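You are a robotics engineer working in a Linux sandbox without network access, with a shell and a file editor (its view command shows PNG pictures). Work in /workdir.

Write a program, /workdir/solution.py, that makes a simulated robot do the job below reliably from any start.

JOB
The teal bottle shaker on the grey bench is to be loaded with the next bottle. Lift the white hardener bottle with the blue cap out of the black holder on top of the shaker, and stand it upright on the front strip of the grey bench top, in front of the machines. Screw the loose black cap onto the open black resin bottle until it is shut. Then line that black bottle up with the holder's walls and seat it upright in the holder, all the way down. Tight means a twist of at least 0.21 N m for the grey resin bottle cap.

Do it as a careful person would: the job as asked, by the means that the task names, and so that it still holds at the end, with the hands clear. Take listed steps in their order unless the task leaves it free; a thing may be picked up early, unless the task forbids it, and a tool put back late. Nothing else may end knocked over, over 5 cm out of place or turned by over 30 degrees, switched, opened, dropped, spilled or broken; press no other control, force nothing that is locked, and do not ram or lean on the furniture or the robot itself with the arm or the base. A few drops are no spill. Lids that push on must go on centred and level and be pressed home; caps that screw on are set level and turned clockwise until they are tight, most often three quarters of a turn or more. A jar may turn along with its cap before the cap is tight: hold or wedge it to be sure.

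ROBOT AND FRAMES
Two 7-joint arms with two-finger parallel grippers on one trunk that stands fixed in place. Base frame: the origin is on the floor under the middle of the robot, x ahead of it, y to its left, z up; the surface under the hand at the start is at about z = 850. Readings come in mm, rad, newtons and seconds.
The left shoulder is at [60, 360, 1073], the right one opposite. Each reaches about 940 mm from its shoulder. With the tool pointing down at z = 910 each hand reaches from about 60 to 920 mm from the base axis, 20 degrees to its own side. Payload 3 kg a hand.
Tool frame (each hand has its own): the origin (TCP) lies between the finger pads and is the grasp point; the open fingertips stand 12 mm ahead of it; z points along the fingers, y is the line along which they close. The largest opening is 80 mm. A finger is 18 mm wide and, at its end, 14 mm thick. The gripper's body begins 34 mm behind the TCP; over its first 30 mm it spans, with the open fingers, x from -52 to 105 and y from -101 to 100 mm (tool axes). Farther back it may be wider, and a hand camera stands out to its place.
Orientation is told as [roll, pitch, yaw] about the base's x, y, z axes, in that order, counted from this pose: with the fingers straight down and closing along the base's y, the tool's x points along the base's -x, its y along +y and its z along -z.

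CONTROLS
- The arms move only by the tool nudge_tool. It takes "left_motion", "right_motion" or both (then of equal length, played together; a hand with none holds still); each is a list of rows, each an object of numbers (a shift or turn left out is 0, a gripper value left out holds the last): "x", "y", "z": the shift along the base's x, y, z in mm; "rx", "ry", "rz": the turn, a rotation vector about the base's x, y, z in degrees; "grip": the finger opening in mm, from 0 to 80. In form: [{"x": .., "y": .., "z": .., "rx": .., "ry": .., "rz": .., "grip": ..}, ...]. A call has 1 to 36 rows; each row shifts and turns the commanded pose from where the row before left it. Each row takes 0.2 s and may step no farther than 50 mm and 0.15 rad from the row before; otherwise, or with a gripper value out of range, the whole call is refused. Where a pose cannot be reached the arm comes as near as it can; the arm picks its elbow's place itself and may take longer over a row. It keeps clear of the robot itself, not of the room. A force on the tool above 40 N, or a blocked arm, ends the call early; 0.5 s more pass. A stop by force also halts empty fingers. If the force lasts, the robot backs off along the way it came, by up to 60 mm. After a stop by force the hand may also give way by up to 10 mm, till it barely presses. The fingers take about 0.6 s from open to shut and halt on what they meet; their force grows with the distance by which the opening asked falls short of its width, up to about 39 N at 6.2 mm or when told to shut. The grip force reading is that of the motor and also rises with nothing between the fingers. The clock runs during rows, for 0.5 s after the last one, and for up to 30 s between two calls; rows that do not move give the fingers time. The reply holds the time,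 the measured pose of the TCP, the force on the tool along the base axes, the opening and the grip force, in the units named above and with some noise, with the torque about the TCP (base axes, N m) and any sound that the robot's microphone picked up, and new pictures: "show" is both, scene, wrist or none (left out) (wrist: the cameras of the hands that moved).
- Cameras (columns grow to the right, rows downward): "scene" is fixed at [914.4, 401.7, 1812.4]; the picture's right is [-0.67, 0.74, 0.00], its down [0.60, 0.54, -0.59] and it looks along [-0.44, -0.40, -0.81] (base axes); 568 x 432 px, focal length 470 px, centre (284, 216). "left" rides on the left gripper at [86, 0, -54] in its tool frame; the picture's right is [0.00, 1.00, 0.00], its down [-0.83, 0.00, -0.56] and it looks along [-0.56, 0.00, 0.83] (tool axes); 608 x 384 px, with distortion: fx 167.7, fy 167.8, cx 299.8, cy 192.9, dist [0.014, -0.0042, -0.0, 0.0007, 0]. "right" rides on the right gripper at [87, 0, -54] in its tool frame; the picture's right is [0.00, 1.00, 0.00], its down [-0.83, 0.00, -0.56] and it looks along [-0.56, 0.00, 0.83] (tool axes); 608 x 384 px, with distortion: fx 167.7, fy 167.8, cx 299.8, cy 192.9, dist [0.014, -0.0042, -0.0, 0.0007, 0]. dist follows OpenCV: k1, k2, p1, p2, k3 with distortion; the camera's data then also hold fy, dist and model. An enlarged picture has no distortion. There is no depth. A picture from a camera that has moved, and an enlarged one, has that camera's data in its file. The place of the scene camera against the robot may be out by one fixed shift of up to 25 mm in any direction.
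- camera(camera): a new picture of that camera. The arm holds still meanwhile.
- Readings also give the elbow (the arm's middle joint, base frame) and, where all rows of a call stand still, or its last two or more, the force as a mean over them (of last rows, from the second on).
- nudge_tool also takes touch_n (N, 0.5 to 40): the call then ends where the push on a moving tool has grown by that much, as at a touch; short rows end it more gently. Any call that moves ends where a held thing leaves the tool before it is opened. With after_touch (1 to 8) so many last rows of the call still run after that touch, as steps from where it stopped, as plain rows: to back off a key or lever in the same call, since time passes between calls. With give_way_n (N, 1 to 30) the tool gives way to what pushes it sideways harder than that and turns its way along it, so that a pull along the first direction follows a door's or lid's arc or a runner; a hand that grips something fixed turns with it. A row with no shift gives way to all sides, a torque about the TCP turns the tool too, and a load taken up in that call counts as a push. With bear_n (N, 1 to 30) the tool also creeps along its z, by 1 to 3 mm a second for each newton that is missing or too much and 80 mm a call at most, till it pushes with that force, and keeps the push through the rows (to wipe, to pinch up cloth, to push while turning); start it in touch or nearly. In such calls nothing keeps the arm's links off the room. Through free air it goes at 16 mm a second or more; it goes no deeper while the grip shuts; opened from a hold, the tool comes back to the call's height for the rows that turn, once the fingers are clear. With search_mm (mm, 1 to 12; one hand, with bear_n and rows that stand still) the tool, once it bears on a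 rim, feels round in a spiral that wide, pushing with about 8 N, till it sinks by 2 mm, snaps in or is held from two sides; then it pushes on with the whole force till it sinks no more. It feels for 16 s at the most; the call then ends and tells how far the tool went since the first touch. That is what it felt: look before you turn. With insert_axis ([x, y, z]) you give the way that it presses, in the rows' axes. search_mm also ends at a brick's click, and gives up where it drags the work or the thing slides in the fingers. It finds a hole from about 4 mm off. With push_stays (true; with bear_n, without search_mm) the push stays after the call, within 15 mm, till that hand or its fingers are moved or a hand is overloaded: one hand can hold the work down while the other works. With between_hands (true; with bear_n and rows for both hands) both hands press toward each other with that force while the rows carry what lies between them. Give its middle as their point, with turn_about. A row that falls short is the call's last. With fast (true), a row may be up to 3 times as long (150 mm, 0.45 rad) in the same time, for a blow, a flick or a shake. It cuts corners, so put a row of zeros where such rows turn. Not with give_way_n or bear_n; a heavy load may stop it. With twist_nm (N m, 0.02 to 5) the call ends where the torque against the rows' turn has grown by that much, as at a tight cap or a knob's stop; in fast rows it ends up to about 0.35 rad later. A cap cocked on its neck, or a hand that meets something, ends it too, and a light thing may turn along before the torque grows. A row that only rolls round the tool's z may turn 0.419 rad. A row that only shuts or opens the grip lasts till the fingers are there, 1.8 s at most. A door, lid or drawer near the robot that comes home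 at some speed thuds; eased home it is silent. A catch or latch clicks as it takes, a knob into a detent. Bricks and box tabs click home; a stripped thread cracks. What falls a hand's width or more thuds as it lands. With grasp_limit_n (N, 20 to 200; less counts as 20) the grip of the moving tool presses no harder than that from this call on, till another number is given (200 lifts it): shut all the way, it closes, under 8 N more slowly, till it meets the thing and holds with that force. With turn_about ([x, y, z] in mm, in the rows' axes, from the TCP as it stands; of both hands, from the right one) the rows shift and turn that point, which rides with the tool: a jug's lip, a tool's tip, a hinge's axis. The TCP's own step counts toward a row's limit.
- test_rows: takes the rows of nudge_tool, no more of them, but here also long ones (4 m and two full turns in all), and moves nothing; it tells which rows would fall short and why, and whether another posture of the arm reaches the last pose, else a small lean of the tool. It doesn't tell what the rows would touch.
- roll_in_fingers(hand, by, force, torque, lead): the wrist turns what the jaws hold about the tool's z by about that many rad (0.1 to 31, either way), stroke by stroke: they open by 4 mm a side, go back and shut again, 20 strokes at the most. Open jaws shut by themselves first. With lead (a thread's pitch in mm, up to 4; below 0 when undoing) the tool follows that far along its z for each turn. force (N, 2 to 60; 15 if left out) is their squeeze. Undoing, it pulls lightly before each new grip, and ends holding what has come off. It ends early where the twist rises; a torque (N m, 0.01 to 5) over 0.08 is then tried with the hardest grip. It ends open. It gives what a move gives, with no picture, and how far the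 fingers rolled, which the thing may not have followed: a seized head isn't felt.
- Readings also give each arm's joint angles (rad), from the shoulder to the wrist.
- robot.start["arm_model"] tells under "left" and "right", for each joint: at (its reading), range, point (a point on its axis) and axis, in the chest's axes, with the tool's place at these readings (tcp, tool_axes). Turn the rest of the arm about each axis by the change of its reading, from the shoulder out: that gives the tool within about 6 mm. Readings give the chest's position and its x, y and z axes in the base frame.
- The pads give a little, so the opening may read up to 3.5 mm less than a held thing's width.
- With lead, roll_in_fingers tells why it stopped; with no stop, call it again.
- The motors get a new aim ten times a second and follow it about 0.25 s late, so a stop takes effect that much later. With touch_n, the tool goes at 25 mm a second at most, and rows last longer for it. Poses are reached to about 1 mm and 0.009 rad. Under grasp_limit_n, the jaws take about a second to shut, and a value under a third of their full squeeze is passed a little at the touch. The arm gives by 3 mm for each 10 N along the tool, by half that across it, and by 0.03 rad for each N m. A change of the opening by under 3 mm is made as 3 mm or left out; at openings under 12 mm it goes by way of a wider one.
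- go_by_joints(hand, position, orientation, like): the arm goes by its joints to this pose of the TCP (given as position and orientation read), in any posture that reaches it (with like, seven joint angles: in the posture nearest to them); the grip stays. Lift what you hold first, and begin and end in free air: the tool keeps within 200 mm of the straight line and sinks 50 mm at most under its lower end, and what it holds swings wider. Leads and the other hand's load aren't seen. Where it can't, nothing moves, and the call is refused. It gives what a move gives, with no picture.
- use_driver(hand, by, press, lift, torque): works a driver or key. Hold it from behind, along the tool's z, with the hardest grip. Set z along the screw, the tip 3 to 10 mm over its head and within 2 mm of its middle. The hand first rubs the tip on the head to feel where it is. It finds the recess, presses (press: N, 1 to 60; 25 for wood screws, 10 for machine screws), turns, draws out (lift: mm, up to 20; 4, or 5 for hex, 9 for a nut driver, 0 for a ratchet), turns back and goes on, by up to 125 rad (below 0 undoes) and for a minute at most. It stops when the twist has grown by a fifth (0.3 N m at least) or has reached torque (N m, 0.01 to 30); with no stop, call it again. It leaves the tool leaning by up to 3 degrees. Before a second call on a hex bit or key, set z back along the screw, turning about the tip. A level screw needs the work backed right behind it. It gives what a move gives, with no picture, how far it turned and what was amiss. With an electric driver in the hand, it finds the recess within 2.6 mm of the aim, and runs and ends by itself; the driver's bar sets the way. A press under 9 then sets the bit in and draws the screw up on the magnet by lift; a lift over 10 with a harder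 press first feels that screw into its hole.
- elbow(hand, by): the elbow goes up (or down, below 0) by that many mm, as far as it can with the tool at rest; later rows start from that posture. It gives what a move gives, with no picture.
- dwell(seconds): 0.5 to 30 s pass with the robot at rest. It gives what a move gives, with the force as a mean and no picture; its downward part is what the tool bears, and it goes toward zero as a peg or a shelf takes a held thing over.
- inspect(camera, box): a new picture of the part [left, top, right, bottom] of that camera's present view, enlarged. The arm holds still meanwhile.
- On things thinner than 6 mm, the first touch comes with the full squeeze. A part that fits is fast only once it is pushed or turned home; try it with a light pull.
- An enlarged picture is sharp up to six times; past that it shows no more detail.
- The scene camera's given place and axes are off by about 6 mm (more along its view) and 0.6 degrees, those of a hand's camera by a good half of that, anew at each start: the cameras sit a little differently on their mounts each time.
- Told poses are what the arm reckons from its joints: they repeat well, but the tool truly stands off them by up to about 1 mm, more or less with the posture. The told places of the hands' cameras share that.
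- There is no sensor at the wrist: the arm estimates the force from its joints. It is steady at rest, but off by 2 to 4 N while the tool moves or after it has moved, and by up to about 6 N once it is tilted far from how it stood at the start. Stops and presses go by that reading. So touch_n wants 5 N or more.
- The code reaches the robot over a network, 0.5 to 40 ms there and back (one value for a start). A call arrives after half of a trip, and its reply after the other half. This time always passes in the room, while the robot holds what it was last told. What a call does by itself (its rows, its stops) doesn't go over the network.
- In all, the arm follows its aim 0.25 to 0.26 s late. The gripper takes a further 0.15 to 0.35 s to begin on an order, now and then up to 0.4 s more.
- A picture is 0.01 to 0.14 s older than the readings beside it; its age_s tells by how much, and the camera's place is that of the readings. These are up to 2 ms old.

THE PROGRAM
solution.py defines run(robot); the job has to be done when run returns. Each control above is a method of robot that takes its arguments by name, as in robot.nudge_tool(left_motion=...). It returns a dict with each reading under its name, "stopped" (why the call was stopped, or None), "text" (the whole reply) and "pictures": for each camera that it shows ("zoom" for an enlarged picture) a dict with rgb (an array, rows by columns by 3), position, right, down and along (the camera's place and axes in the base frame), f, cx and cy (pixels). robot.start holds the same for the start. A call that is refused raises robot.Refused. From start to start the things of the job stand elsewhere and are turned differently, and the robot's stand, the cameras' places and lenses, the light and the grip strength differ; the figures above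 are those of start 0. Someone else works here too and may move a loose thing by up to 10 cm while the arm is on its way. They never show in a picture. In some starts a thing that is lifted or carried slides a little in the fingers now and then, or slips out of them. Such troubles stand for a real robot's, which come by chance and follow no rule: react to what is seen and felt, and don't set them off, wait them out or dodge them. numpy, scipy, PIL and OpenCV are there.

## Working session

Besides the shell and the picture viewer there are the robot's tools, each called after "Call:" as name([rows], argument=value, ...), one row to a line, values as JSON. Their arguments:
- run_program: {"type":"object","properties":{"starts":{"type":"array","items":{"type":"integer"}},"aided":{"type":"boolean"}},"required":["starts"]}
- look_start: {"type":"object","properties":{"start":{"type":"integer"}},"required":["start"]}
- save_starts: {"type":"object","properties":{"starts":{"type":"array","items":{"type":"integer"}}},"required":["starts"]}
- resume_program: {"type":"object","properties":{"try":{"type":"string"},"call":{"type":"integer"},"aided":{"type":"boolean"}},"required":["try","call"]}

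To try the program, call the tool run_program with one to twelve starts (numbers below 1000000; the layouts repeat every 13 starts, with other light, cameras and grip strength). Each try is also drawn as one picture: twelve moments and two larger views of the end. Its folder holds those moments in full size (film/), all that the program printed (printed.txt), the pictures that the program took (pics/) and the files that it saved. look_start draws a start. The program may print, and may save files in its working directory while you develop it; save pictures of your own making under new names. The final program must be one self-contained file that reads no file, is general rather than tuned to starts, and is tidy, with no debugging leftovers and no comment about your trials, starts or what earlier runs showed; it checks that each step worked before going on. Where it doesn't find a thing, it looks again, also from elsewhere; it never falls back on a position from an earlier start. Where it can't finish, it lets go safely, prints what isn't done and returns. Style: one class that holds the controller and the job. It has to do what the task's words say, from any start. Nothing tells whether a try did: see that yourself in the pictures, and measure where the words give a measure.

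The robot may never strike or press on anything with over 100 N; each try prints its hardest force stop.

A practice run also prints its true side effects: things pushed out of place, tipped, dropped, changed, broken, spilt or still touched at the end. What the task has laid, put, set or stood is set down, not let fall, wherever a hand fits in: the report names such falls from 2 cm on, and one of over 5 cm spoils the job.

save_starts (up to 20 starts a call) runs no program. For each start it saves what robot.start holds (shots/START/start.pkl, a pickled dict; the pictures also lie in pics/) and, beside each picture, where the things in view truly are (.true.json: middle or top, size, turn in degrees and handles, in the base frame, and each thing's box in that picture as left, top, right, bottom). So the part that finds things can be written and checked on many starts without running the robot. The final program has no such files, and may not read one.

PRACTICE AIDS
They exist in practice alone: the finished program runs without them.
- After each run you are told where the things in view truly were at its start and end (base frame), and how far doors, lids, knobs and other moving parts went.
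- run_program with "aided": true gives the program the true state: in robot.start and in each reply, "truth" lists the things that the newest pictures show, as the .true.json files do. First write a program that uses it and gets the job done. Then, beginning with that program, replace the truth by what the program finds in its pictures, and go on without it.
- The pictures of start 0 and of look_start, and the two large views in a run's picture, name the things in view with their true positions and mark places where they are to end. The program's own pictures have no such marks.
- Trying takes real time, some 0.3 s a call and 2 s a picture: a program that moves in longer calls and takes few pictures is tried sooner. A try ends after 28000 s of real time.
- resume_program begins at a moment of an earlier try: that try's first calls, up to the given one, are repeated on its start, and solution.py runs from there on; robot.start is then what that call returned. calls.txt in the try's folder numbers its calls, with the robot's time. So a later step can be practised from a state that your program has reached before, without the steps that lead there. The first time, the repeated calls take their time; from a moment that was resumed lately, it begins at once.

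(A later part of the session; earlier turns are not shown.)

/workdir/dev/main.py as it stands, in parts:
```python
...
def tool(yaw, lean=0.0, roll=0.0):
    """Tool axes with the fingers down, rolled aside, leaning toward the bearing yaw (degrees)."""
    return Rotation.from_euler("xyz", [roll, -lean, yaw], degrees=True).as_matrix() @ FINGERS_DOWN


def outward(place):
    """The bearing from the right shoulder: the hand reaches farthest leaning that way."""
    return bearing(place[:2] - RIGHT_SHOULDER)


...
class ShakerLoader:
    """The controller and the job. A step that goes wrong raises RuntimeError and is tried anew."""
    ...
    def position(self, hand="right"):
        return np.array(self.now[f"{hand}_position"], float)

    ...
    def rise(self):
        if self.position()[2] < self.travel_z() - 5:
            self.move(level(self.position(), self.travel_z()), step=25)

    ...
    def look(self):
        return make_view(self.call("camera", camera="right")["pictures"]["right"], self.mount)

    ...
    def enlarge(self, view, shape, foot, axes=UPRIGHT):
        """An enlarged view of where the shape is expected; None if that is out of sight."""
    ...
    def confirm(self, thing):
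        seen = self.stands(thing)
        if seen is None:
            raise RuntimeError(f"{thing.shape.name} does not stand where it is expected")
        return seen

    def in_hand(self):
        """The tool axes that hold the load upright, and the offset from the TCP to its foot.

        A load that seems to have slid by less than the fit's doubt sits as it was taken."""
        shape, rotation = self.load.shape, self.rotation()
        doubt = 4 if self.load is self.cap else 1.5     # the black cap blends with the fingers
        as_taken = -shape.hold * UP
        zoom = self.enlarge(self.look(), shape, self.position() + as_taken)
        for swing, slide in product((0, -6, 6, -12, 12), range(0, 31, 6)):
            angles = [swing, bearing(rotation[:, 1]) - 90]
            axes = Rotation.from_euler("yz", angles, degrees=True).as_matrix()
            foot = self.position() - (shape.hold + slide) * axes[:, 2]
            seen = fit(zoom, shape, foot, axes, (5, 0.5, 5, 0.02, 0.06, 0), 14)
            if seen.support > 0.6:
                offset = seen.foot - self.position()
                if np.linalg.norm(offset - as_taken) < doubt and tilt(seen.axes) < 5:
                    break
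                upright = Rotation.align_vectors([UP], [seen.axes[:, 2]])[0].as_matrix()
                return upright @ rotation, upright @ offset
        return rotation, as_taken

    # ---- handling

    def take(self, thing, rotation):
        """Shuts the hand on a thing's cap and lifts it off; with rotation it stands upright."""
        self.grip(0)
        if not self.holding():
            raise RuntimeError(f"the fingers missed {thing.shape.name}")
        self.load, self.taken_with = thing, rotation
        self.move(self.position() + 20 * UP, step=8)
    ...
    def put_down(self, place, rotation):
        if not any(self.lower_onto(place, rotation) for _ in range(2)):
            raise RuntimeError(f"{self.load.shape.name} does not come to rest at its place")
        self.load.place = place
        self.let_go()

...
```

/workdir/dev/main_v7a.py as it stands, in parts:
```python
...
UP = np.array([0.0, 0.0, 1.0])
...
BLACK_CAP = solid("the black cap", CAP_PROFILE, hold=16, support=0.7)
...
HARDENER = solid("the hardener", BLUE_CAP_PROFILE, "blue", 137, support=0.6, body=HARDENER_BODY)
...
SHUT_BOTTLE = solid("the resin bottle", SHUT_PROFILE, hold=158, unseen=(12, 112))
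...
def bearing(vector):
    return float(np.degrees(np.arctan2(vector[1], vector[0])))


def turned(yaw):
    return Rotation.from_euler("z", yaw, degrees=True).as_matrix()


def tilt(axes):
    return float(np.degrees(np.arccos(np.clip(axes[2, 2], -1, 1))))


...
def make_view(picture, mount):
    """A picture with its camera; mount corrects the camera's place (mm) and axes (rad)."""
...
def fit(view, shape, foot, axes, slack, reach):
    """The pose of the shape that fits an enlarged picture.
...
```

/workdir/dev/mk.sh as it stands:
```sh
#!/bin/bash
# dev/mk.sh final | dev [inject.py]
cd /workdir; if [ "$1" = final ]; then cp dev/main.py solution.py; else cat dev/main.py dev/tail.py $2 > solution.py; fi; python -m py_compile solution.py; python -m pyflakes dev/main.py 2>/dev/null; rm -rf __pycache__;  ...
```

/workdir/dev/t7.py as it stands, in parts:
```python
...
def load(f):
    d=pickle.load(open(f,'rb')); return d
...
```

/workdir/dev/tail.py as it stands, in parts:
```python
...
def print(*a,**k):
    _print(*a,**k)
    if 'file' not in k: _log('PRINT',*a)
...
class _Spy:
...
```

```bash
cd /workdir; dev/mk.sh final; cat runs/053_start556/log.txt | cut -c1-600; cat dev/rp.py | head -40; ls runs/053_start556 runs/053_start556/pics
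```

```text
1125 solution.py
[0 58s] tcp [ 613.4  237.8 1069.7] [  0.2 -40.1  47.1] 38.4
[2 58s] fit1 in_hand hardener [610.  235.5 930.7] d0 [-3.4 -2.3 -2. ] tilt 0.5 sup 0.14 err [-0.8 -5.7 20.7] ttilt 3
[2 58s] fit2 in_hand hardener [608.6 231.9 926.3] d0 [-4.8 -5.9 -0.4] tilt 1.6 sup 0.19 err [-1.2 -6.1 16.3] ttilt 3
[2 58s] fit3 in_hand hardener [610.5 235.8 920.7] d0 [-2.9 -2.   0. ] tilt 0.6 sup 0.13 err [-0.2 -4.8 10.7] ttilt 3
[2 58s] fit4 in_hand hardener [605.5 237.9 912.7] d0 [-7.9  0.1 -2. ] tilt 2.4 sup 0.46 err [-2.  -6.5  2.6] ttilt 3
[2 58s] fit5 in_hand hardener [602.8 228.8 911.9] d0 [-10.6  -9.    3.2] tilt 3.6 sup 0.52 err [-2.3 -7.1  1.6] ttilt 3
[2 58s] fit6 in_hand hardener [613.3 237.7 903.1] d0 [-0.1 -0.1  0.4] tilt 0.0 sup 0.00 err [ 1.2 -3.4 -6.9] ttilt 3
[2 58s] fit7 in_hand hardener [622.7 248.7 933.7] d0 [-0.4  0.4  0.3] tilt 6.0 sup 0.06 err [ 1.4 -3.2 22.9] ttilt 3
[2 58s] fit8 in_hand hardener [619.6 245.6 927.4] d0 [-3.9 -3.2 -0.1] tilt 7.0 sup 0.18 err [-3.2 -8.2 16.3] ttilt 3
[2 58s] fit9 in_hand hardener [620.1 245.7 921.6] d0 [-3.9 -3.6  0.1] tilt 6.9 sup 0.19 err [-2.9 -7.6 10.6] ttilt 3
[2 58s] fit10 in_hand hardener [618.6 244.1 915.2] d0 [-5.8 -5.6 -0.4] tilt 5.6 sup 0.52 err [-2.3 -6.9  4.5] ttilt 3
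[2 58s] fit11 in_hand hardener [612.3 240.9 913.6] d0 [-12.5  -9.3   4.1] tilt 3.0 sup 0.50 err [-2.3 -6.8  3.5] ttilt 3
[2 58s] fit12 in_hand hardener [617.6 242.7 914.6] d0 [-7.7 -7.9 11. ] tilt 4.9 sup 0.50 err [-2.4 -7.   4.1] ttilt 3
[2 58s] fit13 in_hand hardener [598.8 220.9 929.2] d0 [-4.9 -6.4 -4.3] tilt 7.6 sup 0.25 err [-1.5 -6.4 18. ] ttilt 3
[2 58s] fit14 in_hand hardener [598.6 222.1 926.5] d0 [-4.7 -4.7 -1. ] tilt 7.0 sup 0.27 err [-1.9 -6.9 15.5] ttilt 3
[2 58s] fit15 in_hand hardener [596.9 221.9 922. ] d0 [-5.9 -4.4  0.5] tilt 7.5 sup 0.26 err [-2.  -6.9 10.9] ttilt 3
[2 58s] fit16 in_hand hardener [598.7 226.1 911.7] d0 [-3.7  0.2 -3.8] tilt 5.5 sup 0.55 err [-2.6 -7.3  1.1] ttilt 3
[2 58s] fit17 in_hand hardener [597.2 224.2 911.6] d0 [-4.8 -1.2  2. ] tilt 6.2 sup 0.53 err [-3.  -7.8  0.8] ttilt 3
[2 58s] fit18 in_hand hardener [596.7 224.  911.6] d0 [-4.9 -1.   8. ] tilt 6.5 sup 0.54 err [-2.9 -7.6  0.8] ttilt 3
[2 58s] fit19 in_hand hardener [628.1 254.4 933.7] d0 [-4.6 -4.4 -2. ] tilt 12.4 sup 0.13 err [-3.4 -8.7 20.5] ttilt 3
[2 58s] fit20 in_hand hardener [624.3 249.5 926.7] d0 [ -9.3 -10.1  -3.2] tilt 9.6 sup 0.20 err [-3.2 -8.1 14.8] ttilt 3
[2 58s] fit21 in_hand hardener [626.2 253.5 923.1] d0 [-8.2 -7.1 -0.9] tilt 10.9 sup 0.22 err [-2.4 -7.3 10.6] ttilt 3
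[2 58s] fit22 in_hand hardener [625.2 259.2 916.3] d0 [-10.1  -2.3  -1.8] tilt 11.6 sup 0.62 err [-1.  -5.5  3.5] ttilt 3
[2 58s] turn [-10.   6.  -0.] offset [  -4.4   -5.5 -155.2] {'name': 'hardener bottle', 'centre': [612.0, 241.0, 986.0], 'size': [64.0, 64.0, 148.0], 'yaw': 128.0, 'tilt': 3, 'foot_top_z': [910.0, 1061.0]} {'name': 'hardener bottle cap', 'centre': [614.0, 239.0, 1053.0], 'size': [40.0, 40.0, 20.0], 'yaw': 128.0, 'tilt': 3, 'foot_top_z': [1042.0, 1064.0]}
import json,sys,numpy as np
from PIL import Image
sys.path.insert(0,'/workdir/dev')
from main import *
np.set_printoptions(precision=1,suppress=True,linewidth=200)
def pic(run,name):
    j=json.load(open(f'/workdir/runs/{run}/pics/{name}.json')); j['rgb']=np.array(Image.open(f'/workdir/runs/{run}/pics/{name}.png').convert('RGB')); return j
CAM=np.column_stack([[0,1,0],[-0.829,0,-0.559],[-0.559,0,0.829]])
def tcp(p):
    A=np.column_stack([p['right'],p['down'],p['along']]); R=Rotation.from_matrix(A@CAM.T).as_matrix()
    return np.array(p['position'])-R@[87,0,-54],R
runs/053_start556:
calls.txt
f001.pkl
f002.pkl
f003.pkl
f004.pkl
f005.pkl
f006.pkl
f007.pkl
f008.pkl
f009.pkl
f010.pkl
f011.pkl
f012.pkl
f013.pkl
f014.pkl
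f015.pkl
f016.pkl
f017.pkl
f018.pkl
f019.pkl
f020.pkl
f021.pkl
f022.pkl
film
film.png
log.txt
pics
printed.txt
solution.py

runs/053_start556/pics:
063_right.json
063_right.png
064_zoom.json
064_zoom.png
```

```bash
cd /workdir; grep -hE "SLID (hardener bottle|grey resin bottle \[)" runs/*/log.txt | grep -vE "\-(1[2-9][0-9]|[23][0-9][0-9])\.[0-9] +[0-9]+\. *\] was" | sed -E 's/^\[[^]]*\] SLID //' | cut -c1-110 | sort | uniq | head -70
```

```text
grey resin bottle [  3.6   1.6 -78.5   1. ] was [  3.5  -1.3 -78.    0. ] tcp [ 610.4 -190.6 1184.5]
grey resin bottle [ -19.8   42.5 -184.    30. ] was [  0.5   0.1 -74.2   0. ] tcp [ 515.8 -114.5 1121. ]
hardener bottle [   0.3   -1.  -261.     0. ] was [ -0.8  -0.2 -67.4   0. ] tcp [ 765.7 -104.  1185. ]
hardener bottle [   2.5   -0.1 -147.     0. ] was [  0.1  -0.1 -67.5   1. ] tcp [ 739.5 -190.9 1167. ]
hardener bottle [  -43.4   -40.4 -1153.7    90. ] was [ -0.5   0.1 -63.1   1. ] tcp [ 561.4  235.4 1185.7]
hardener bottle [  0.6   1.4 -62.1   1. ] was [-58.3  22.1  -1.3  90. ] tcp [ 590.4   15.6 1184.1]
hardener bottle [  0.8   0.2 -63.3   0. ] was [-59.2  22.1  -1.8  90. ] tcp [ 591.2   14.8 1186.3]
hardener bottle [  1.2   0.9 -63.5   0. ] was [-59.6  21.4  -1.6  90. ] tcp [ 591.8   15.1 1184.5]
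hardener bottle [ -278.3   -80.2 -1108.9     0. ] was [ -0.9  -0.6 -62.5   1. ] tcp [ 550.3  161.2 1185.9]
```

```bash
cd /workdir; cat > dev/t11.py <<'E'
import sys,glob,pickle; sys.path.insert(0,'dev')
from rp import *
cases=[]
for d in sorted(glob.glob('runs/0[1-9]*')):
    last=None
    for f in sorted(glob.glob(d+'/f*.pkl')):
        try: p=pickle.load(open(f,'rb'))
        except Exception: continue
        if 'in_hand' not in p.get('where',''): last=None; continue
        key=p['pic']['rgb'].sum()
        if key==last: continue
        last=key; cases.append((f,p['shape']['name'],p['truth'],p['tcp'],p['mount'],p['pic']))
pickle.dump(cases,open('/tmp/inhand.pkl','wb'))
from collections import Counter
print(Counter((c[1],c[2] is not None) for c in cases))
for f,n,t,tc,m,pic in cases:
    if t and n!='the black cap':
        dz=tc[2]-t['foot_top_z'][0]-(137 if 'hard' in n else 158)
        if abs(dz)>4 or t['tilt']>2: print(f,n,'slide %.0f'%dz,'tilt',t['tilt'],np.array(t['centre'])-tc)
E
python dev/t11.py
```

```text
Counter({('the black cap', True): 73, ('the resin bottle', True): 66, ('the hardener', True): 62, ('the hardener', False): 12, ('the black cap', False): 12, ('the resin bottle', False): 11})
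runs/013_start114/f026.pkl the resin bottle slide 4 tilt 0 [ -0.9  -0.5 -77.4]
runs/014_start110/f028.pkl the resin bottle slide 4 tilt 0 [ -0.6  -1.1 -77.1]
runs/014_start200/f027.pkl the resin bottle slide 4 tilt 0 [ -0.5   0.2 -78.5]
runs/014_start201/f028.pkl the resin bottle slide 5 tilt 1 [ -1.   -1.3 -78. ]
runs/014_start202/f027.pkl the resin bottle slide 5 tilt 1 [  0.   -0.1 -78.6]
runs/014_start203/f028.pkl the resin bottle slide 5 tilt 1 [ -1.2  -0.7 -78.9]
runs/014_start204/f027.pkl the resin bottle slide 4 tilt 0 [ -0.8  -0.4 -78.4]
runs/015_start207/f014.pkl the hardener slide 4 tilt 0 [ -0.6  -0.3 -66.2]
runs/015_start207/f027.pkl the resin bottle slide 5 tilt 1 [  1.1   0.7 -78.9]
runs/015_start208/f027.pkl the resin bottle slide 4 tilt 0 [  3.1   1.1 -78.5]
runs/015_start211/f014.pkl the hardener slide 4 tilt 0 [ -0.5  -1.  -67.3]
runs/015_start211/f028.pkl the resin bottle slide 4 tilt 0 [ -0.6   0.1 -78.2]
runs/015_start212/f027.pkl the resin bottle slide 5 tilt 0 [  0.3   0.  -78.8]
runs/015_start213/f014.pkl the hardener slide 5 tilt 0 [  0.    0.9 -67.3]
runs/015_start213/f027.pkl the resin bottle slide 5 tilt 1 [ -1.4  -1.4 -78.7]
runs/015_start215/f030.pkl the resin bottle slide 4 tilt 0 [ -0.7   0.3 -77.5]
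runs/016_start214/f018.pkl the resin bottle slide 5 tilt 1 [ -1.   -0.6 -77.9]
runs/017_start300/f014.pkl the hardener slide 5 tilt 0 [ -0.1  -1.1 -66.8]
runs/017_start300/f027.pkl the resin bottle slide 5 tilt 0 [  0.6  -0.2 -78.8]
runs/017_start303/f027.pkl the resin bottle slide 4 tilt 0 [  0.5  -0.5 -77.5]
runs/017_start304/f014.pkl the hardener slide 5 tilt 0 [ -0.4   0.8 -67.8]
runs/017_start304/f036.pkl the resin bottle slide 5 tilt 1 [ -0.6   1.2 -78.7]
runs/017_start305/f014.pkl the hardener slide 4 tilt 0 [ -2.   -0.7 -67.1]
runs/017_start306/f014.pkl the hardener slide 4 tilt 0 [  0.6  -0.7 -67.2]
runs/017_start307/f014.pkl the hardener slide 4 tilt 1 [  0.8   0.  -66.2]
runs/017_start307/f031.pkl the resin bottle slide 5 tilt 0 [ -1.1   0.1 -77.8]
runs/017_start309/f027.pkl the resin bottle slide 4 tilt 0 [  1.    0.5 -78.4]
runs/019_start322/f014.pkl the hardener slide 4 tilt 0 [ -0.2  -0.4 -67.3]
runs/019_start324/f014.pkl the hardener slide 4 tilt 1 [ -2.   -2.  -67.3]
runs/019_start325/f014.pkl the hardener slide 5 tilt 0 [ -0.5  -0.1 -66.9]
runs/020_start328/f031.pkl the resin bottle slide 5 tilt 0 [  0.4   0.3 -78.2]
runs/020_start330/f014.pkl the hardener slide 5 tilt 1 [ -0.7  -0.7 -66.9]
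runs/020_start331/f014.pkl the hardener slide 5 tilt 1 [ -1.7  -0.9 -66.7]
runs/020_start333/f033.pkl the resin bottle slide 25 tilt 0 [  2.2   0.8 -99.3]
runs/020_start333/f043.pkl the resin bottle slide 26 tilt 0 [  2.7   1.4 -99.6]
runs/020_start333/f053.pkl the resin bottle slide 26 tilt 1 [  2.9   1.9 -98.7]
runs/020_start334/f014.pkl the hardener slide 5 tilt 0 [  0.1   0.7 -66.8]
runs/020_start336/f014.pkl the hardener slide 4 tilt 0 [  0.9  -0.8 -67.3]
runs/020_start337/f014.pkl the hardener slide 4 tilt 0 [ -0.2  -0.3 -67.5]
runs/020_start337/f031.pkl the resin bottle slide 5 tilt 0 [  0.2   0.8 -78.1]
runs/021_start330/f035.pkl the resin bottle slide 4 tilt 0 [ -1.1   0.4 -78.1]
runs/021_start334/f014.pkl the hardener slide 4 tilt 0 [ -1.3  -0.6 -67.2]
runs/021_start334/f030.pkl the resin bottle slide 5 tilt 0 [  1.    0.  -78.9]
runs/021_start336/f014.pkl the hardener slide 4 tilt 0 [ -1.1  -0.5 -66.1]
runs/021_start338/f014.pkl the hardener slide 5 tilt 0 [ -0.8  -1.1 -67.1]
runs/021_start339/f014.pkl the hardener slide 4 tilt 0 [ -1.   -1.1 -66.4]
runs/021_start340/f014.pkl the hardener slide 4 tilt 0 [ -0.5  -1.4 -67.4]
runs/021_start345/f031.pkl the resin bottle slide 5 tilt 0 [  1.    0.5 -78.9]
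runs/022_start330/f014.pkl the hardener slide 4 tilt 1 [ -0.5  -0.9 -67.2]
runs/022_start330/f033.pkl the resin bottle slide 5 tilt 0 [  0.3  -0.1 -77.6]
runs/022_start338/f035.pkl the resin bottle slide 5 tilt 0 [  0.4  -0.7 -78. ]
runs/022_start339/f014.pkl the hardener slide 5 tilt 0 [ -0.9  -0.6 -67. ]
runs/053_start556/f001.pkl the hardener slide 23 tilt 3 [ -1.4   3.2 -83.7]
```

View /workdir/runs/053_start556/pics/063_right.png

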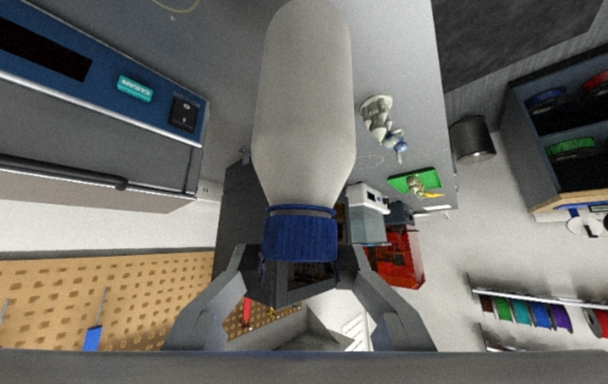

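```bash
cd /workdir; cat > dev/t12.py <<'E'
import sys,glob,pickle; sys.path.insert(0,'dev')
from rp import *
from multiprocessing import Pool
cases=pickle.load(open('/tmp/inhand.pkl','rb'))
SH={'the black cap':BLACK_CAP,'the hardener':HARDENER,'the resin bottle':SHUT_BOTTLE}
def work(c):
    f,n,t,tc,m,pic=c; p=pickle.load(open(f,'rb')); shape=SH[n]; zoom=make_view(pic,m); yaw=bearing(p['axes0'][:,0]); out=[]
    for swing,slide in product((0,-6,6,-12,12),range(0,31,6)):
        axes=Rotation.from_euler('yz',[swing,yaw],degrees=True).as_matrix()
        s=fit(zoom,shape,tc-(shape.hold+slide)*axes[:,2],axes,(5,0.5,5,0.02,0.06,0),14)
        out.append((s.support,tilt(s.axes),s.foot-tc+shape.hold*UP))
        if s.support-tilt(s.axes)/50>0.6: break
    return f,n,t and (tc[2]-t.get('foot_top_z',[0])[0]-shape.hold,t['tilt']),out
with Pool(2) as P: R=P.map(work,cases,4)
pickle.dump(R,open('/tmp/inhand_fits.pkl','wb'))
print(len(R),'first fit taken:',sum(len(r[3])==1 for r in R))
for f,n,t,out in R:
    if len(out)==1: continue
    old=next((o for o in out if o[0]>0.6),None); new=max(out,key=lambda o:o[0]-o[1]/50)
    fm=lambda o:'none' if o is None else 'sup %.2f tilt %4.1f off %s'%o
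    print(f[5:],n[4:9],'true',t and (round(t[0]),t[1]),'| old',fm(old),'| new',fm(new),'score %.2f'%(new[0]-new[1]/50))
E
time OMP_NUM_THREADS=1 python dev/t12.py
```

```text
236 first fit taken: 200
014_start202/f027.pkl resin true (5, 1) | old sup 0.71 tilt  0.4 off [-0.3  1.4 -4.3] | new sup 0.71 tilt  0.4 off [-0.3  1.4 -4.3] score 0.71
014_start204/f027.pkl resin true (4, 0) | old sup 0.75 tilt  0.1 off [-0.2  0.4 -4.9] | new sup 0.75 tilt  0.1 off [-0.2  0.4 -4.9] score 0.75
015_start207/f027.pkl resin true (5, 1) | old sup 0.78 tilt  1.2 off [ 1.7  2.  -5.3] | new sup 0.78 tilt  1.2 off [ 1.7  2.  -5.3] score 0.75
015_start208/f027.pkl resin true (4, 0) | old sup 0.78 tilt  1.1 off [ 3.5  1.4 -5.2] | new sup 0.78 tilt  1.1 off [ 3.5  1.4 -5.2] score 0.76
015_start210/f014.pkl harde true (4, 1) | old sup 0.81 tilt  0.8 off [-1.4 -2.  -3.9] | new sup 0.81 tilt  0.8 off [-1.4 -2.  -3.9] score 0.79
015_start213/f027.pkl resin true (5, 1) | old sup 0.78 tilt  1.0 off [-0.6 -3.  -4.6] | new sup 0.78 tilt  1.0 off [-0.6 -3.  -4.6] score 0.76
015_start216/f028.pkl resin true (4, 0) | old sup 0.79 tilt  0.7 off [ 2.   0.9 -4.1] | new sup 0.79 tilt  0.7 off [ 2.   0.9 -4.1] score 0.77
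016_start214/f018.pkl resin true (5, 1) | old sup 0.83 tilt  0.2 off [-1.7 -1.3 -4.3] | new sup 0.83 tilt  0.2 off [-1.7 -1.3 -4.3] score 0.83
017_start301/f027.pkl resin true (4, 1) | old sup 0.76 tilt  0.7 off [ 0.5 -0.3 -4.5] | new sup 0.76 tilt  0.7 off [ 0.5 -0.3 -4.5] score 0.75
017_start304/f020.pkl black true (0, 0) | old sup 0.61 tilt  1.3 off [ 0.  -0.8  1.6] | new sup 0.70 tilt  4.5 off [-0.5 -3.4  3.2] score 0.61
017_start305/f028.pkl resin true (3, 1) | old sup 0.79 tilt  1.3 off [-0.2  1.7 -3.7] | new sup 0.79 tilt  1.3 off [-0.2  1.7 -3.7] score 0.76
017_start306/f027.pkl resin true (4, 0) | old sup 0.73 tilt  0.1 off [-0.8  0.3 -4.7] | new sup 0.73 tilt  0.1 off [-0.8  0.3 -4.7] score 0.73
017_start308/f027.pkl resin true (4, 0) | old sup 0.78 tilt  0.8 off [ 1.6 -0.8 -4. ] | new sup 0.78 tilt  0.8 off [ 1.6 -0.8 -4. ] score 0.76
020_start328/f031.pkl resin true (5, 0) | old sup 0.76 tilt  0.2 off [-0.3  0.6 -4.9] | new sup 0.76 tilt  0.2 off [-0.3  0.6 -4.9] score 0.75
020_start333/f033.pkl resin true (25, 0) | old sup 0.93 tilt  0.5 off [  2.9   0.6 -25.4] | new sup 0.93 tilt  0.5 off [  2.9   0.6 -25.4] score 0.92
020_start333/f043.pkl resin true (26, 0) | old sup 0.89 tilt  0.8 off [  3.7   1.5 -25.4] | new sup 0.89 tilt  0.8 off [  3.7   1.5 -25.4] score 0.87
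020_start333/f053.pkl resin true (26, 1) | old sup 0.97 tilt  1.0 off [  4.    2.6 -25.4] | new sup 0.97 tilt  1.0 off [  4.    2.6 -25.4] score 0.95
020_start337/f031.pkl resin true (5, 0) | old sup 0.79 tilt  0.5 off [ 0.3  1.6 -4.3] | new sup 0.79 tilt  0.5 off [ 0.3  1.6 -4.3] score 0.78
021_start334/f030.pkl resin true (5, 0) | old sup 0.79 tilt  0.6 off [ 2.5 -0.8 -5.3] | new sup 0.79 tilt  0.6 off [ 2.5 -0.8 -5.3] score 0.78
021_start338/f022.pkl black true (0, 180) | old sup 0.62 tilt  3.0 off [ 0.5 -2.3  1. ] | new sup 0.63 tilt  2.1 off [ 0.6 -2.   0.9] score 0.59
021_start339/f022.pkl black true (0, 180) | old sup 0.65 tilt  4.4 off [-0.1 -3.   0.3] | new sup 0.69 tilt  5.7 off [ 0.1 -2.8  1.8] score 0.58
021_start340/f022.pkl black true (0, 180) | old sup 0.62 tilt  6.1 off [ 0.3 -3.2  2.3] | new sup 0.67 tilt  5.4 off [ 0.5 -2.4  1.8] score 0.56
021_start340/f040.pkl resin true (4, 0) | old sup 0.81 tilt  0.6 off [-0.6 -0.1 -3.6] | new sup 0.81 tilt  0.6 off [-0.6 -0.1 -3.6] score 0.80
021_start345/f022.pkl black true (5, 180) | old sup 0.61 tilt  1.6 off [-0.  -1.1 -4.6] | new sup 0.62 tilt  0.9 off [ 0.  -1.2 -5. ] score 0.60
022_start330/f033.pkl resin true (5, 0) | old sup 0.74 tilt  0.3 off [ 0.6  0.3 -3.9] | new sup 0.74 tilt  0.3 off [ 0.6  0.3 -3.9] score 0.74
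029_start339/f024.pkl black true (6, 178) | old none | new sup 0.26 tilt  2.6 off [-1.1  8.4 -3.3] score 0.21
030_start345/f018.pkl black true (0, 180) | old none | new sup 0.53 tilt  0.4 off [-0.5 -2.8  1.5] score 0.52
031_start339/f010.pkl black true (0, 180) | old sup 0.61 tilt  3.9 off [-0.1 -2.9  0.1] | new sup 0.57 tilt  1.1 off [-0.1 -4.3  1. ] score 0.55
036_start329/f010.pkl black true (1, 180) | old sup 0.61 tilt  2.6 off [ 0.6 -2.4  0.8] | new sup 0.64 tilt  1.6 off [ 0.7 -2.6  1. ] score 0.61
037_start430/f024.pkl black true (0, 0) | old none | new sup 0.54 tilt  1.5 off [ 0.2 -0.9  0.8] score 0.51
037_start432/f030.pkl black true (1, 180) | old sup 0.62 tilt  5.5 off [ 0.3 -2.3  0.8] | new sup 0.59 tilt  1.6 off [ 0.3 -2.6  1.3] score 0.56
037_start433/f024.pkl black true (0, 0) | old none | new sup 0.59 tilt  2.9 off [-0.5 -1.4  0.8] score 0.54
043_start527/f007.pkl harde true (0, 0) | old none | new sup 0.50 tilt  0.3 off [ 0.6 -0.2  0.9] score 0.49
044_start527/f003.pkl harde true (0, 1) | old none | new sup 0.50 tilt  0.6 off [2.9 1.2 1.7] score 0.49
051_start527/f007.pkl harde true (1, 0) | old none | new sup 0.50 tilt  0.6 off [ 0.2 -0.8  0.8] score 0.49
053_start556/f001.pkl harde true (23, 3) | old sup 0.62 tilt 11.6 off [ 11.8  21.4 -16.4] | new sup 0.52 tilt  3.6 off [-10.6  -9.  -20.8] score 0.45
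real	0m45.544s
user	1m15.976s
sys	0m6.215s
```

```bash
cd /workdir; cat > dev/t13.py <<'E'
import sys,glob,pickle; sys.path.insert(0,'dev')
from rp import *
from multiprocessing import Pool
cases=[c for c in pickle.load(open('/tmp/inhand.pkl','rb')) if 'resin' not in c[1]]
SH={'the black cap':BLACK_CAP,'the hardener':HARDENER}
def work(c):
    f,n,t,tc,m,pic=c; p=pickle.load(open(f,'rb')); shape=SH[n]; zoom=make_view(pic,m); axes=turned(bearing(p['axes0'][:,0])); out=[]
    for slide in range(0,31,6):
        s=fit(zoom,shape,tc-(shape.hold+slide)*UP,axes,(5,0.5,5,0,0,0),14)
        out.append((s.support,s.foot-tc+shape.hold*UP))
        if s.support>0.6: break
    tr=None
    if t: tr=np.r_[np.array(t['centre'][:2])-tc[:2],t['foot_top_z'][0]+shape.hold-tc[2]]
    return f,n,tr,t and t['tilt'],out
with Pool(2) as P: R=P.map(work,cases,4)
for name in SH:
    e=np.array([max(o,key=lambda o:o[0])[1]-tr for f,n,tr,tl,o in R if n==name and tr is not None and max(x[0] for x in o)>0.4])
    print(name,len(e),'rms',np.sqrt((e**2).mean(0)),'max',np.abs(e).max(0))
for f,n,tr,tl,out in R:
    b=max(out,key=lambda o:o[0])
    if b[0]<=0.6 or (tr is not None and np.linalg.norm(b[1]-tr)>3): print(f[5:],n[4:9],'true',tr,tl,'| sup %.2f off %s'%b,np.round([o[0] for o in out],2).tolist())
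E
time OMP_NUM_THREADS=1 python dev/t13.py
```

```text
the black cap 72 rms [0.5 1.3 0.8] max [1.1 4.9 2.4]
the hardener 62 rms [0.8 1.3 1. ] max [3.4 6.6 4.4]
015_start210/f014.pkl harde true [-0.1 -0.9 -4. ] 1 | sup 0.46 off [-0.2  0.3  0.4] [0.46, 0.4, 0.11, 0.07, 0.04, 0.4]
017_start304/f020.pkl black true [0.1 1.4 0.1] 0 | sup 0.58 off [0.1 0.1 1. ] [0.57, 0.58, 0.58, 0.58, 0.1, 0.11]
017_start306/f014.pkl harde true [ 0.6 -0.7 -4.2] 0 | sup 0.69 off [-2.8 -4.  -5.3] [0.53, 0.69]
017_start310/f014.pkl harde true [-0.5 -0.8 -3.7] 0 | sup 0.59 off [-0.6 -1.  -3.3] [0.59, 0.56, 0.15, 0.06, 0.03, 0.4]
021_start338/f022.pkl black true [ 0.6  0.6 -0.4] 180 | sup 0.52 off [ 0.  -2.8  1.1] [0.49, 0.49, 0.52, 0.28, 0.26, 0.14]
021_start339/f022.pkl black true [0.  0.1 0. ] 180 | sup 0.56 off [-0.2 -3.3  1. ] [0.55, 0.56, 0.52, 0.26, 0.21, 0.16]
021_start340/f022.pkl black true [-0.2 -0.4  0. ] 180 | sup 0.56 off [ 0.2 -2.9  1. ] [0.55, 0.56, 0.51, 0.19, 0.22, 0.22]
024_start418/f014.pkl harde true None None | sup 0.46 off [-3.1 -3.8 -0.4] [0.46, 0.21, 0.1, 0.07, 0.31, 0.03]
029_start339/f024.pkl black true [-0.6  4.9 -6.1] 178 | sup 0.23 off [-0.7  6.9 -2.4] [0.19, 0.17, 0.23, 0.11, 0.1, 0.1]
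030_start345/f018.pkl black true [-0.1  4.2  0. ] 180 | sup 0.54 off [-0.7  1.4 -0.3] [0.53, 0.54, 0.5, 0.25, 0.31, 0.18]
031_start339/f010.pkl black true [-0.7  0.3 -0.5] 180 | sup 0.56 off [-0.1 -4.6  1.3] [0.56, 0.56, 0.56, 0.19, 0.28, 0.1]
036_start329/f010.pkl black true [-0.2  0.2 -0.8] 180 | sup 0.59 off [ 0.6 -2.9  1.3] [0.58, 0.59, 0.59, 0.27, 0.33, 0.12]
037_start430/f024.pkl black true [-0.2  0.5  0. ] 0 | sup 0.47 off [ 0.3 -0.2  0.4] [0.46, 0.47, 0.45, 0.2, 0.18, 0.07]
037_start432/f030.pkl black true [ 0.7  0.  -0.6] 180 | sup 0.58 off [ 0.2 -3.1  1.7] [0.55, 0.56, 0.58, 0.3, 0.36, 0.17]
037_start433/f024.pkl black true [0.5 0.2 0. ] 0 | sup 0.50 off [ 0.   0.4 -0.3] [0.5, 0.5, 0.5, 0.24, 0.09, 0.09]
043_start527/f007.pkl harde true [ 0.6  0.6 -0.3] 0 | sup 0.50 off [ 1.5 -0.1  0.9] [0.5, 0.37, 0.38, 0.38, 0.37, 0.35]
044_start527/f003.pkl harde true [0.9 0.4 0.3] 1 | sup 0.51 off [1.7 0.4 1.7] [0.51, 0.37, 0.37, 0.38, 0.35, 0.33]
051_start527/f007.pkl harde true [ 1.8 -0.2 -0.9] 0 | sup 0.51 off [ 1.5 -0.   0.8] [0.51, 0.37, 0.36, 0.35, 0.37, 0.34]
053_start556/f001.pkl harde true [ -1.4   3.2 -22.7] 3 | sup 0.46 off [ -3.5  -3.4 -20. ] [0.12, 0.13, 0.11, 0.34, 0.46, 0.0]
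real	0m13.489s
user	0m20.710s
sys	0m2.576s
```

```bash
cd /workdir; python - <<'E'
s=open('dev/main.py').read()
old=s[s.index("    def in_hand(self):"):s.index("    # ---- handling")]
new='''    def in_hand(self):
        """The tool axes that hold the load upright, and the offset from the TCP to its foot.

        A load that seems to have slid by less than the fit's doubt sits as it was taken."""
        shape, rotation = self.load.shape, self.rotation()
        doubt = 5 if self.load is self.cap else 1.5     # the black cap blends with the fingers
        swings, lean_slack = (0,), (0, 0, 0)            # a cap is too short to show a lean
        if self.load is self.bottle:
            swings, lean_slack = (0, -6, 6, -12, 12), (0.02, 0.06, 0)
        as_taken = -shape.hold * UP
        zoom = self.enlarge(self.look(), shape, self.position() + as_taken)
        fits = []
        for swing, slide in product(swings, range(0, 31, 6)):
            angles = [swing, bearing(rotation[:, 1]) - 90]
            axes = Rotation.from_euler("yz", angles, degrees=True).as_matrix()
            foot = self.position() - (shape.hold + slide) * axes[:, 2]
            fits.append(fit(zoom, shape, foot, axes, (5, 0.5, 5, *lean_slack), 14))
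            if fits[-1].support > 0.6:
                break
        seen = max(fits, key=lambda seen: seen.support)
        offset = seen.foot - self.position()
        if seen.support < 0.42 or np.linalg.norm(offset - as_taken) < doubt:
            return rotation, as_taken
        upright = Rotation.align_vectors([UP], [seen.axes[:, 2]])[0].as_matrix()
        return upright @ rotation, upright @ offset

'''
s=s.replace(old,new); open('dev/main.py','w').write(s)
E
cat > /tmp/inj.py <<'E'

def run(robot):
    me=_me[0]=ShakerLoader(_Spy(robot)); me.load=me.hardener
    me.holder=np.array([840.,-190,946]); me.spot=np.array([611.,237,850])
    me.put_down(me.spot,tool(outward(me.spot),40)); me.confirm(me.hardener); me.rise()
E
dev/mk.sh dev /tmp/inj.py; python - <<'E'
import pickle,numpy as np
R=pickle.load(open('/tmp/inhand_fits.pkl','rb'))
r=[x for x in R if 'resin' in x[1]]
print('resin: least best support',min(max(o[0] for o in x[3]) for x in r),'; best false',max([o[0] for x in r for o in x[3][:-1]]))
print([(x[0][5:],round(o[0],2),round(o[1],1),o[2].round(0).tolist()) for x in r for o in x[3][:-1] if o[0]>0.42][:12])
E
```

```text
1197 solution.py
resin: least best support 0.6527777777777778 ; best false 0.5185185185185185
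[('016_start214/f018.pkl', np.float64(0.49), 1.3, [-3.0, -1.0, -2.0]), ('020_start333/f033.pkl', np.float64(0.47), 0.3, [0.0, -0.0, -19.0]), ('020_start333/f043.pkl', np.float64(0.45), 0.1, [1.0, 1.0, -19.0]), ('020_start333/f053.pkl', np.float64(0.46), 0.6, [2.0, 2.0, -20.0]), ('021_start340/f040.pkl', np.float64(0.52), 2.0, [-2.0, -1.0, -2.0])]
```

Call:
resume_program(try="052_start556", call=53, aided=true)

```text
start 556: the program ran to its end; ended at 80 s after 15 calls; force stops 0; side effects: none; picture: runs/054_start556/film.png
truly, at the start (base frame, mm): hardener bottle middle [840.0, -190.0, 1020.0], turned 90.0 degrees; resin bench front edge top [610.0, 360.0, 850.0], turned -90.0 degrees; grey resin bottle middle [616.0, -84.0, 934.0], turned 171.0 degrees; hardener bottle cap middle [840.0, -190.0, 1087.0], turned 90.0 degrees; sooty hot end middle [620.0, 150.0, 873.0], turned -90.0 degrees; sooty hot end middle [620.0, 80.0, 873.0], turned -90.0 degrees; ultrasonic cleaner lid middle [854.0, 130.0, 1005.0], turned to -0.0 degrees (shut 0.0, open 95.0); grey resin bottle cap middle [600.0, -250.0, 860.0], turned 90.0 degrees; ultrasonic cleaner power switch middle [774.0, 200.0, 902.0], turned to -7.0 degrees (shut -7.0, open 7.0); ultrasonic cleaner clean button middle [774.0, 155.0, 898.0], slid to -0.0 (shut 0.0, open 3.0); curing chamber door middle [762.0, 466.0, 1044.0], turned to 0.0 degrees (shut 0.0, open 110.0); stirring stick middle [746.0, -460.0, 920.0], turned 90.0 degrees; washed resin castle middle [610.0, 410.0, 882.0], turned -90.0 degrees; bottle shaker mix button middle [745.0, -175.0, 898.0], slid to -0.0 (shut 0.0, open 3.0); bottle shaker holder middle [840.0, -190.0, 960.0], slid to -0.0 (shut -8.0,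 open 8.0); bottle shaker power switch middle [745.0, -135.0, 902.0], turned to -7.0 degrees (shut -7.0, open 7.0)
truly, at the end (base frame, mm): hardener bottle middle [611.0, 245.0, 924.0], turned 128.0 degrees; resin bench front edge top [610.0, 360.0, 850.0], turned -90.0 degrees; grey resin bottle middle [616.0, -84.0, 934.0], turned 171.0 degrees; bottle shaker holder well top [840.0, -190.0, 946.0], turned -90.0 degrees; hardener bottle cap middle [611.0, 245.0, 991.0], turned 128.0 degrees; ultrasonic cleaner lid middle [854.0, 130.0, 1005.0], turned to -0.0 degrees (shut 0.0, open 95.0); sooty hot end middle [620.0, 150.0, 873.0], turned -90.0 degrees; curing chamber door middle [762.0, 466.0, 1044.0], turned to 0.0 degrees (shut 0.0, open 110.0); ultrasonic cleaner power switch middle [774.0, 200.0, 902.0], turned to -7.0 degrees (shut -7.0, open 7.0); ultrasonic cleaner clean button middle [774.0, 155.0, 898.0], slid to -0.0 (shut 0.0, open 3.0); sooty hot end middle [620.0, 80.0, 873.0], turned -90.0 degrees; washed resin castle middle [610.0, 410.0, 882.0], turned -90.0 degrees; curing chamber cure button middle [755.0, 462.0, 896.0], slid to -0.0 (shut 0.0, open 3.0); washed resin rabbit middle [614.0, 510.0, 882.0], turned -90.0 degrees; curing chamber min dial middle [750.0, 515.0, 896.0], turned to 0.0 degrees (shut 0.0, open 120.0)
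truly, parts that move: ultrasonic cleaner lid turns from 0 (shut) to 95 (open) degrees: -0 at the start, -0 to -0 on the way, -0 at the end; ultrasonic cleaner power switch turns from -7 (shut) to 7 (open) degrees: -7 at the start, -7 to -7 on the way, -7 at the end; ultrasonic cleaner clean button slides from 0 (shut) to 3 (open) mm: -0 at the start, -0 to -0 on the way, -0 at the end; curing chamber door turns from 0 (shut) to 110 (open) degrees: 0 at the start, 0 to 0 on the way, 0 at the end; bottle shaker mix button slides from 0 (shut) to 3 (open) mm: -0 at the start, -0 to -0 on the way, -0 at the end; bottle shaker holder slides from -8 (shut) to 8 (open) mm: -0 at the start, -0 to -0 on the way, -0 at the end; bottle shaker power switch turns from -7 (shut) to 7 (open) degrees: -7 at the start, -7 to -7 on the way, -7 at the end; curing chamber cure button slides from 0 (shut) to 3 (open) mm: -0 at the start, -0 to -0 on the way, -0 at the end
```

```bash
cd /workdir && cat dev/mk.sh && dev/mk.sh final && cp dev/main.py dev/main_v8.py && cmp dev/main.py solution.py && wc -l solution.py && diff dev/main_v7.py dev/main.py
```

```text
#!/bin/bash
# dev/mk.sh final | dev [inject.py]
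cd /workdir; if [ "$1" = final ]; then cp dev/main.py solution.py; else cat dev/main.py dev/tail.py $2 > solution.py; fi; python -m py_compile solution.py; python -m pyflakes dev/main.py 2>/dev/null; rm -rf __pycache__; wc -l solution.py; awk 'length>100{print FILENAME": "FNR" long"}' dev/main.py
1130 solution.py
1130 solution.py
681c681,684
<         doubt = 4 if self.load is self.cap else 1.5     # the black cap blends with the fingers
---
>         doubt = 5 if self.load is self.cap else 1.5     # the black cap blends with the fingers
>         swings, lean_slack = (0,), (0, 0, 0)            # a cap is too short to show a lean
>         if self.load is self.bottle:
>             swings, lean_slack = (0, -6, 6, -12, 12), (0.02, 0.06, 0)
684c687,688
<         for swing, slide in product((0, -6, 6, -12, 12), range(0, 31, 6)):
---
>         fits = []
>         for swing, slide in product(swings, range(0, 31, 6)):
688,695c692,700
<             seen = fit(zoom, shape, foot, axes, (5, 0.5, 5, 0.02, 0.06, 0), 14)
<             if seen.support > 0.6:
<                 offset = seen.foot - self.position()
<                 if np.linalg.norm(offset - as_taken) < doubt and tilt(seen.axes) < 5:
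<                     break
<                 upright = Rotation.align_vectors([UP], [seen.axes[:, 2]])[0].as_matrix()
<                 return upright @ rotation, upright @ offset
<         return rotation, as_taken
---
>             fits.append(fit(zoom, shape, foot, axes, (5, 0.5, 5, *lean_slack), 14))
>             if fits[-1].support > 0.6:
>                 break
>         seen = max(fits, key=lambda seen: seen.support)
>         offset = seen.foot - self.position()
>         if seen.support < 0.42 or np.linalg.norm(offset - as_taken) < doubt:
>             return rotation, as_taken
>         upright = Rotation.align_vectors([UP], [seen.axes[:, 2]])[0].as_matrix()
>         return upright @ rotation, upright @ offset
```

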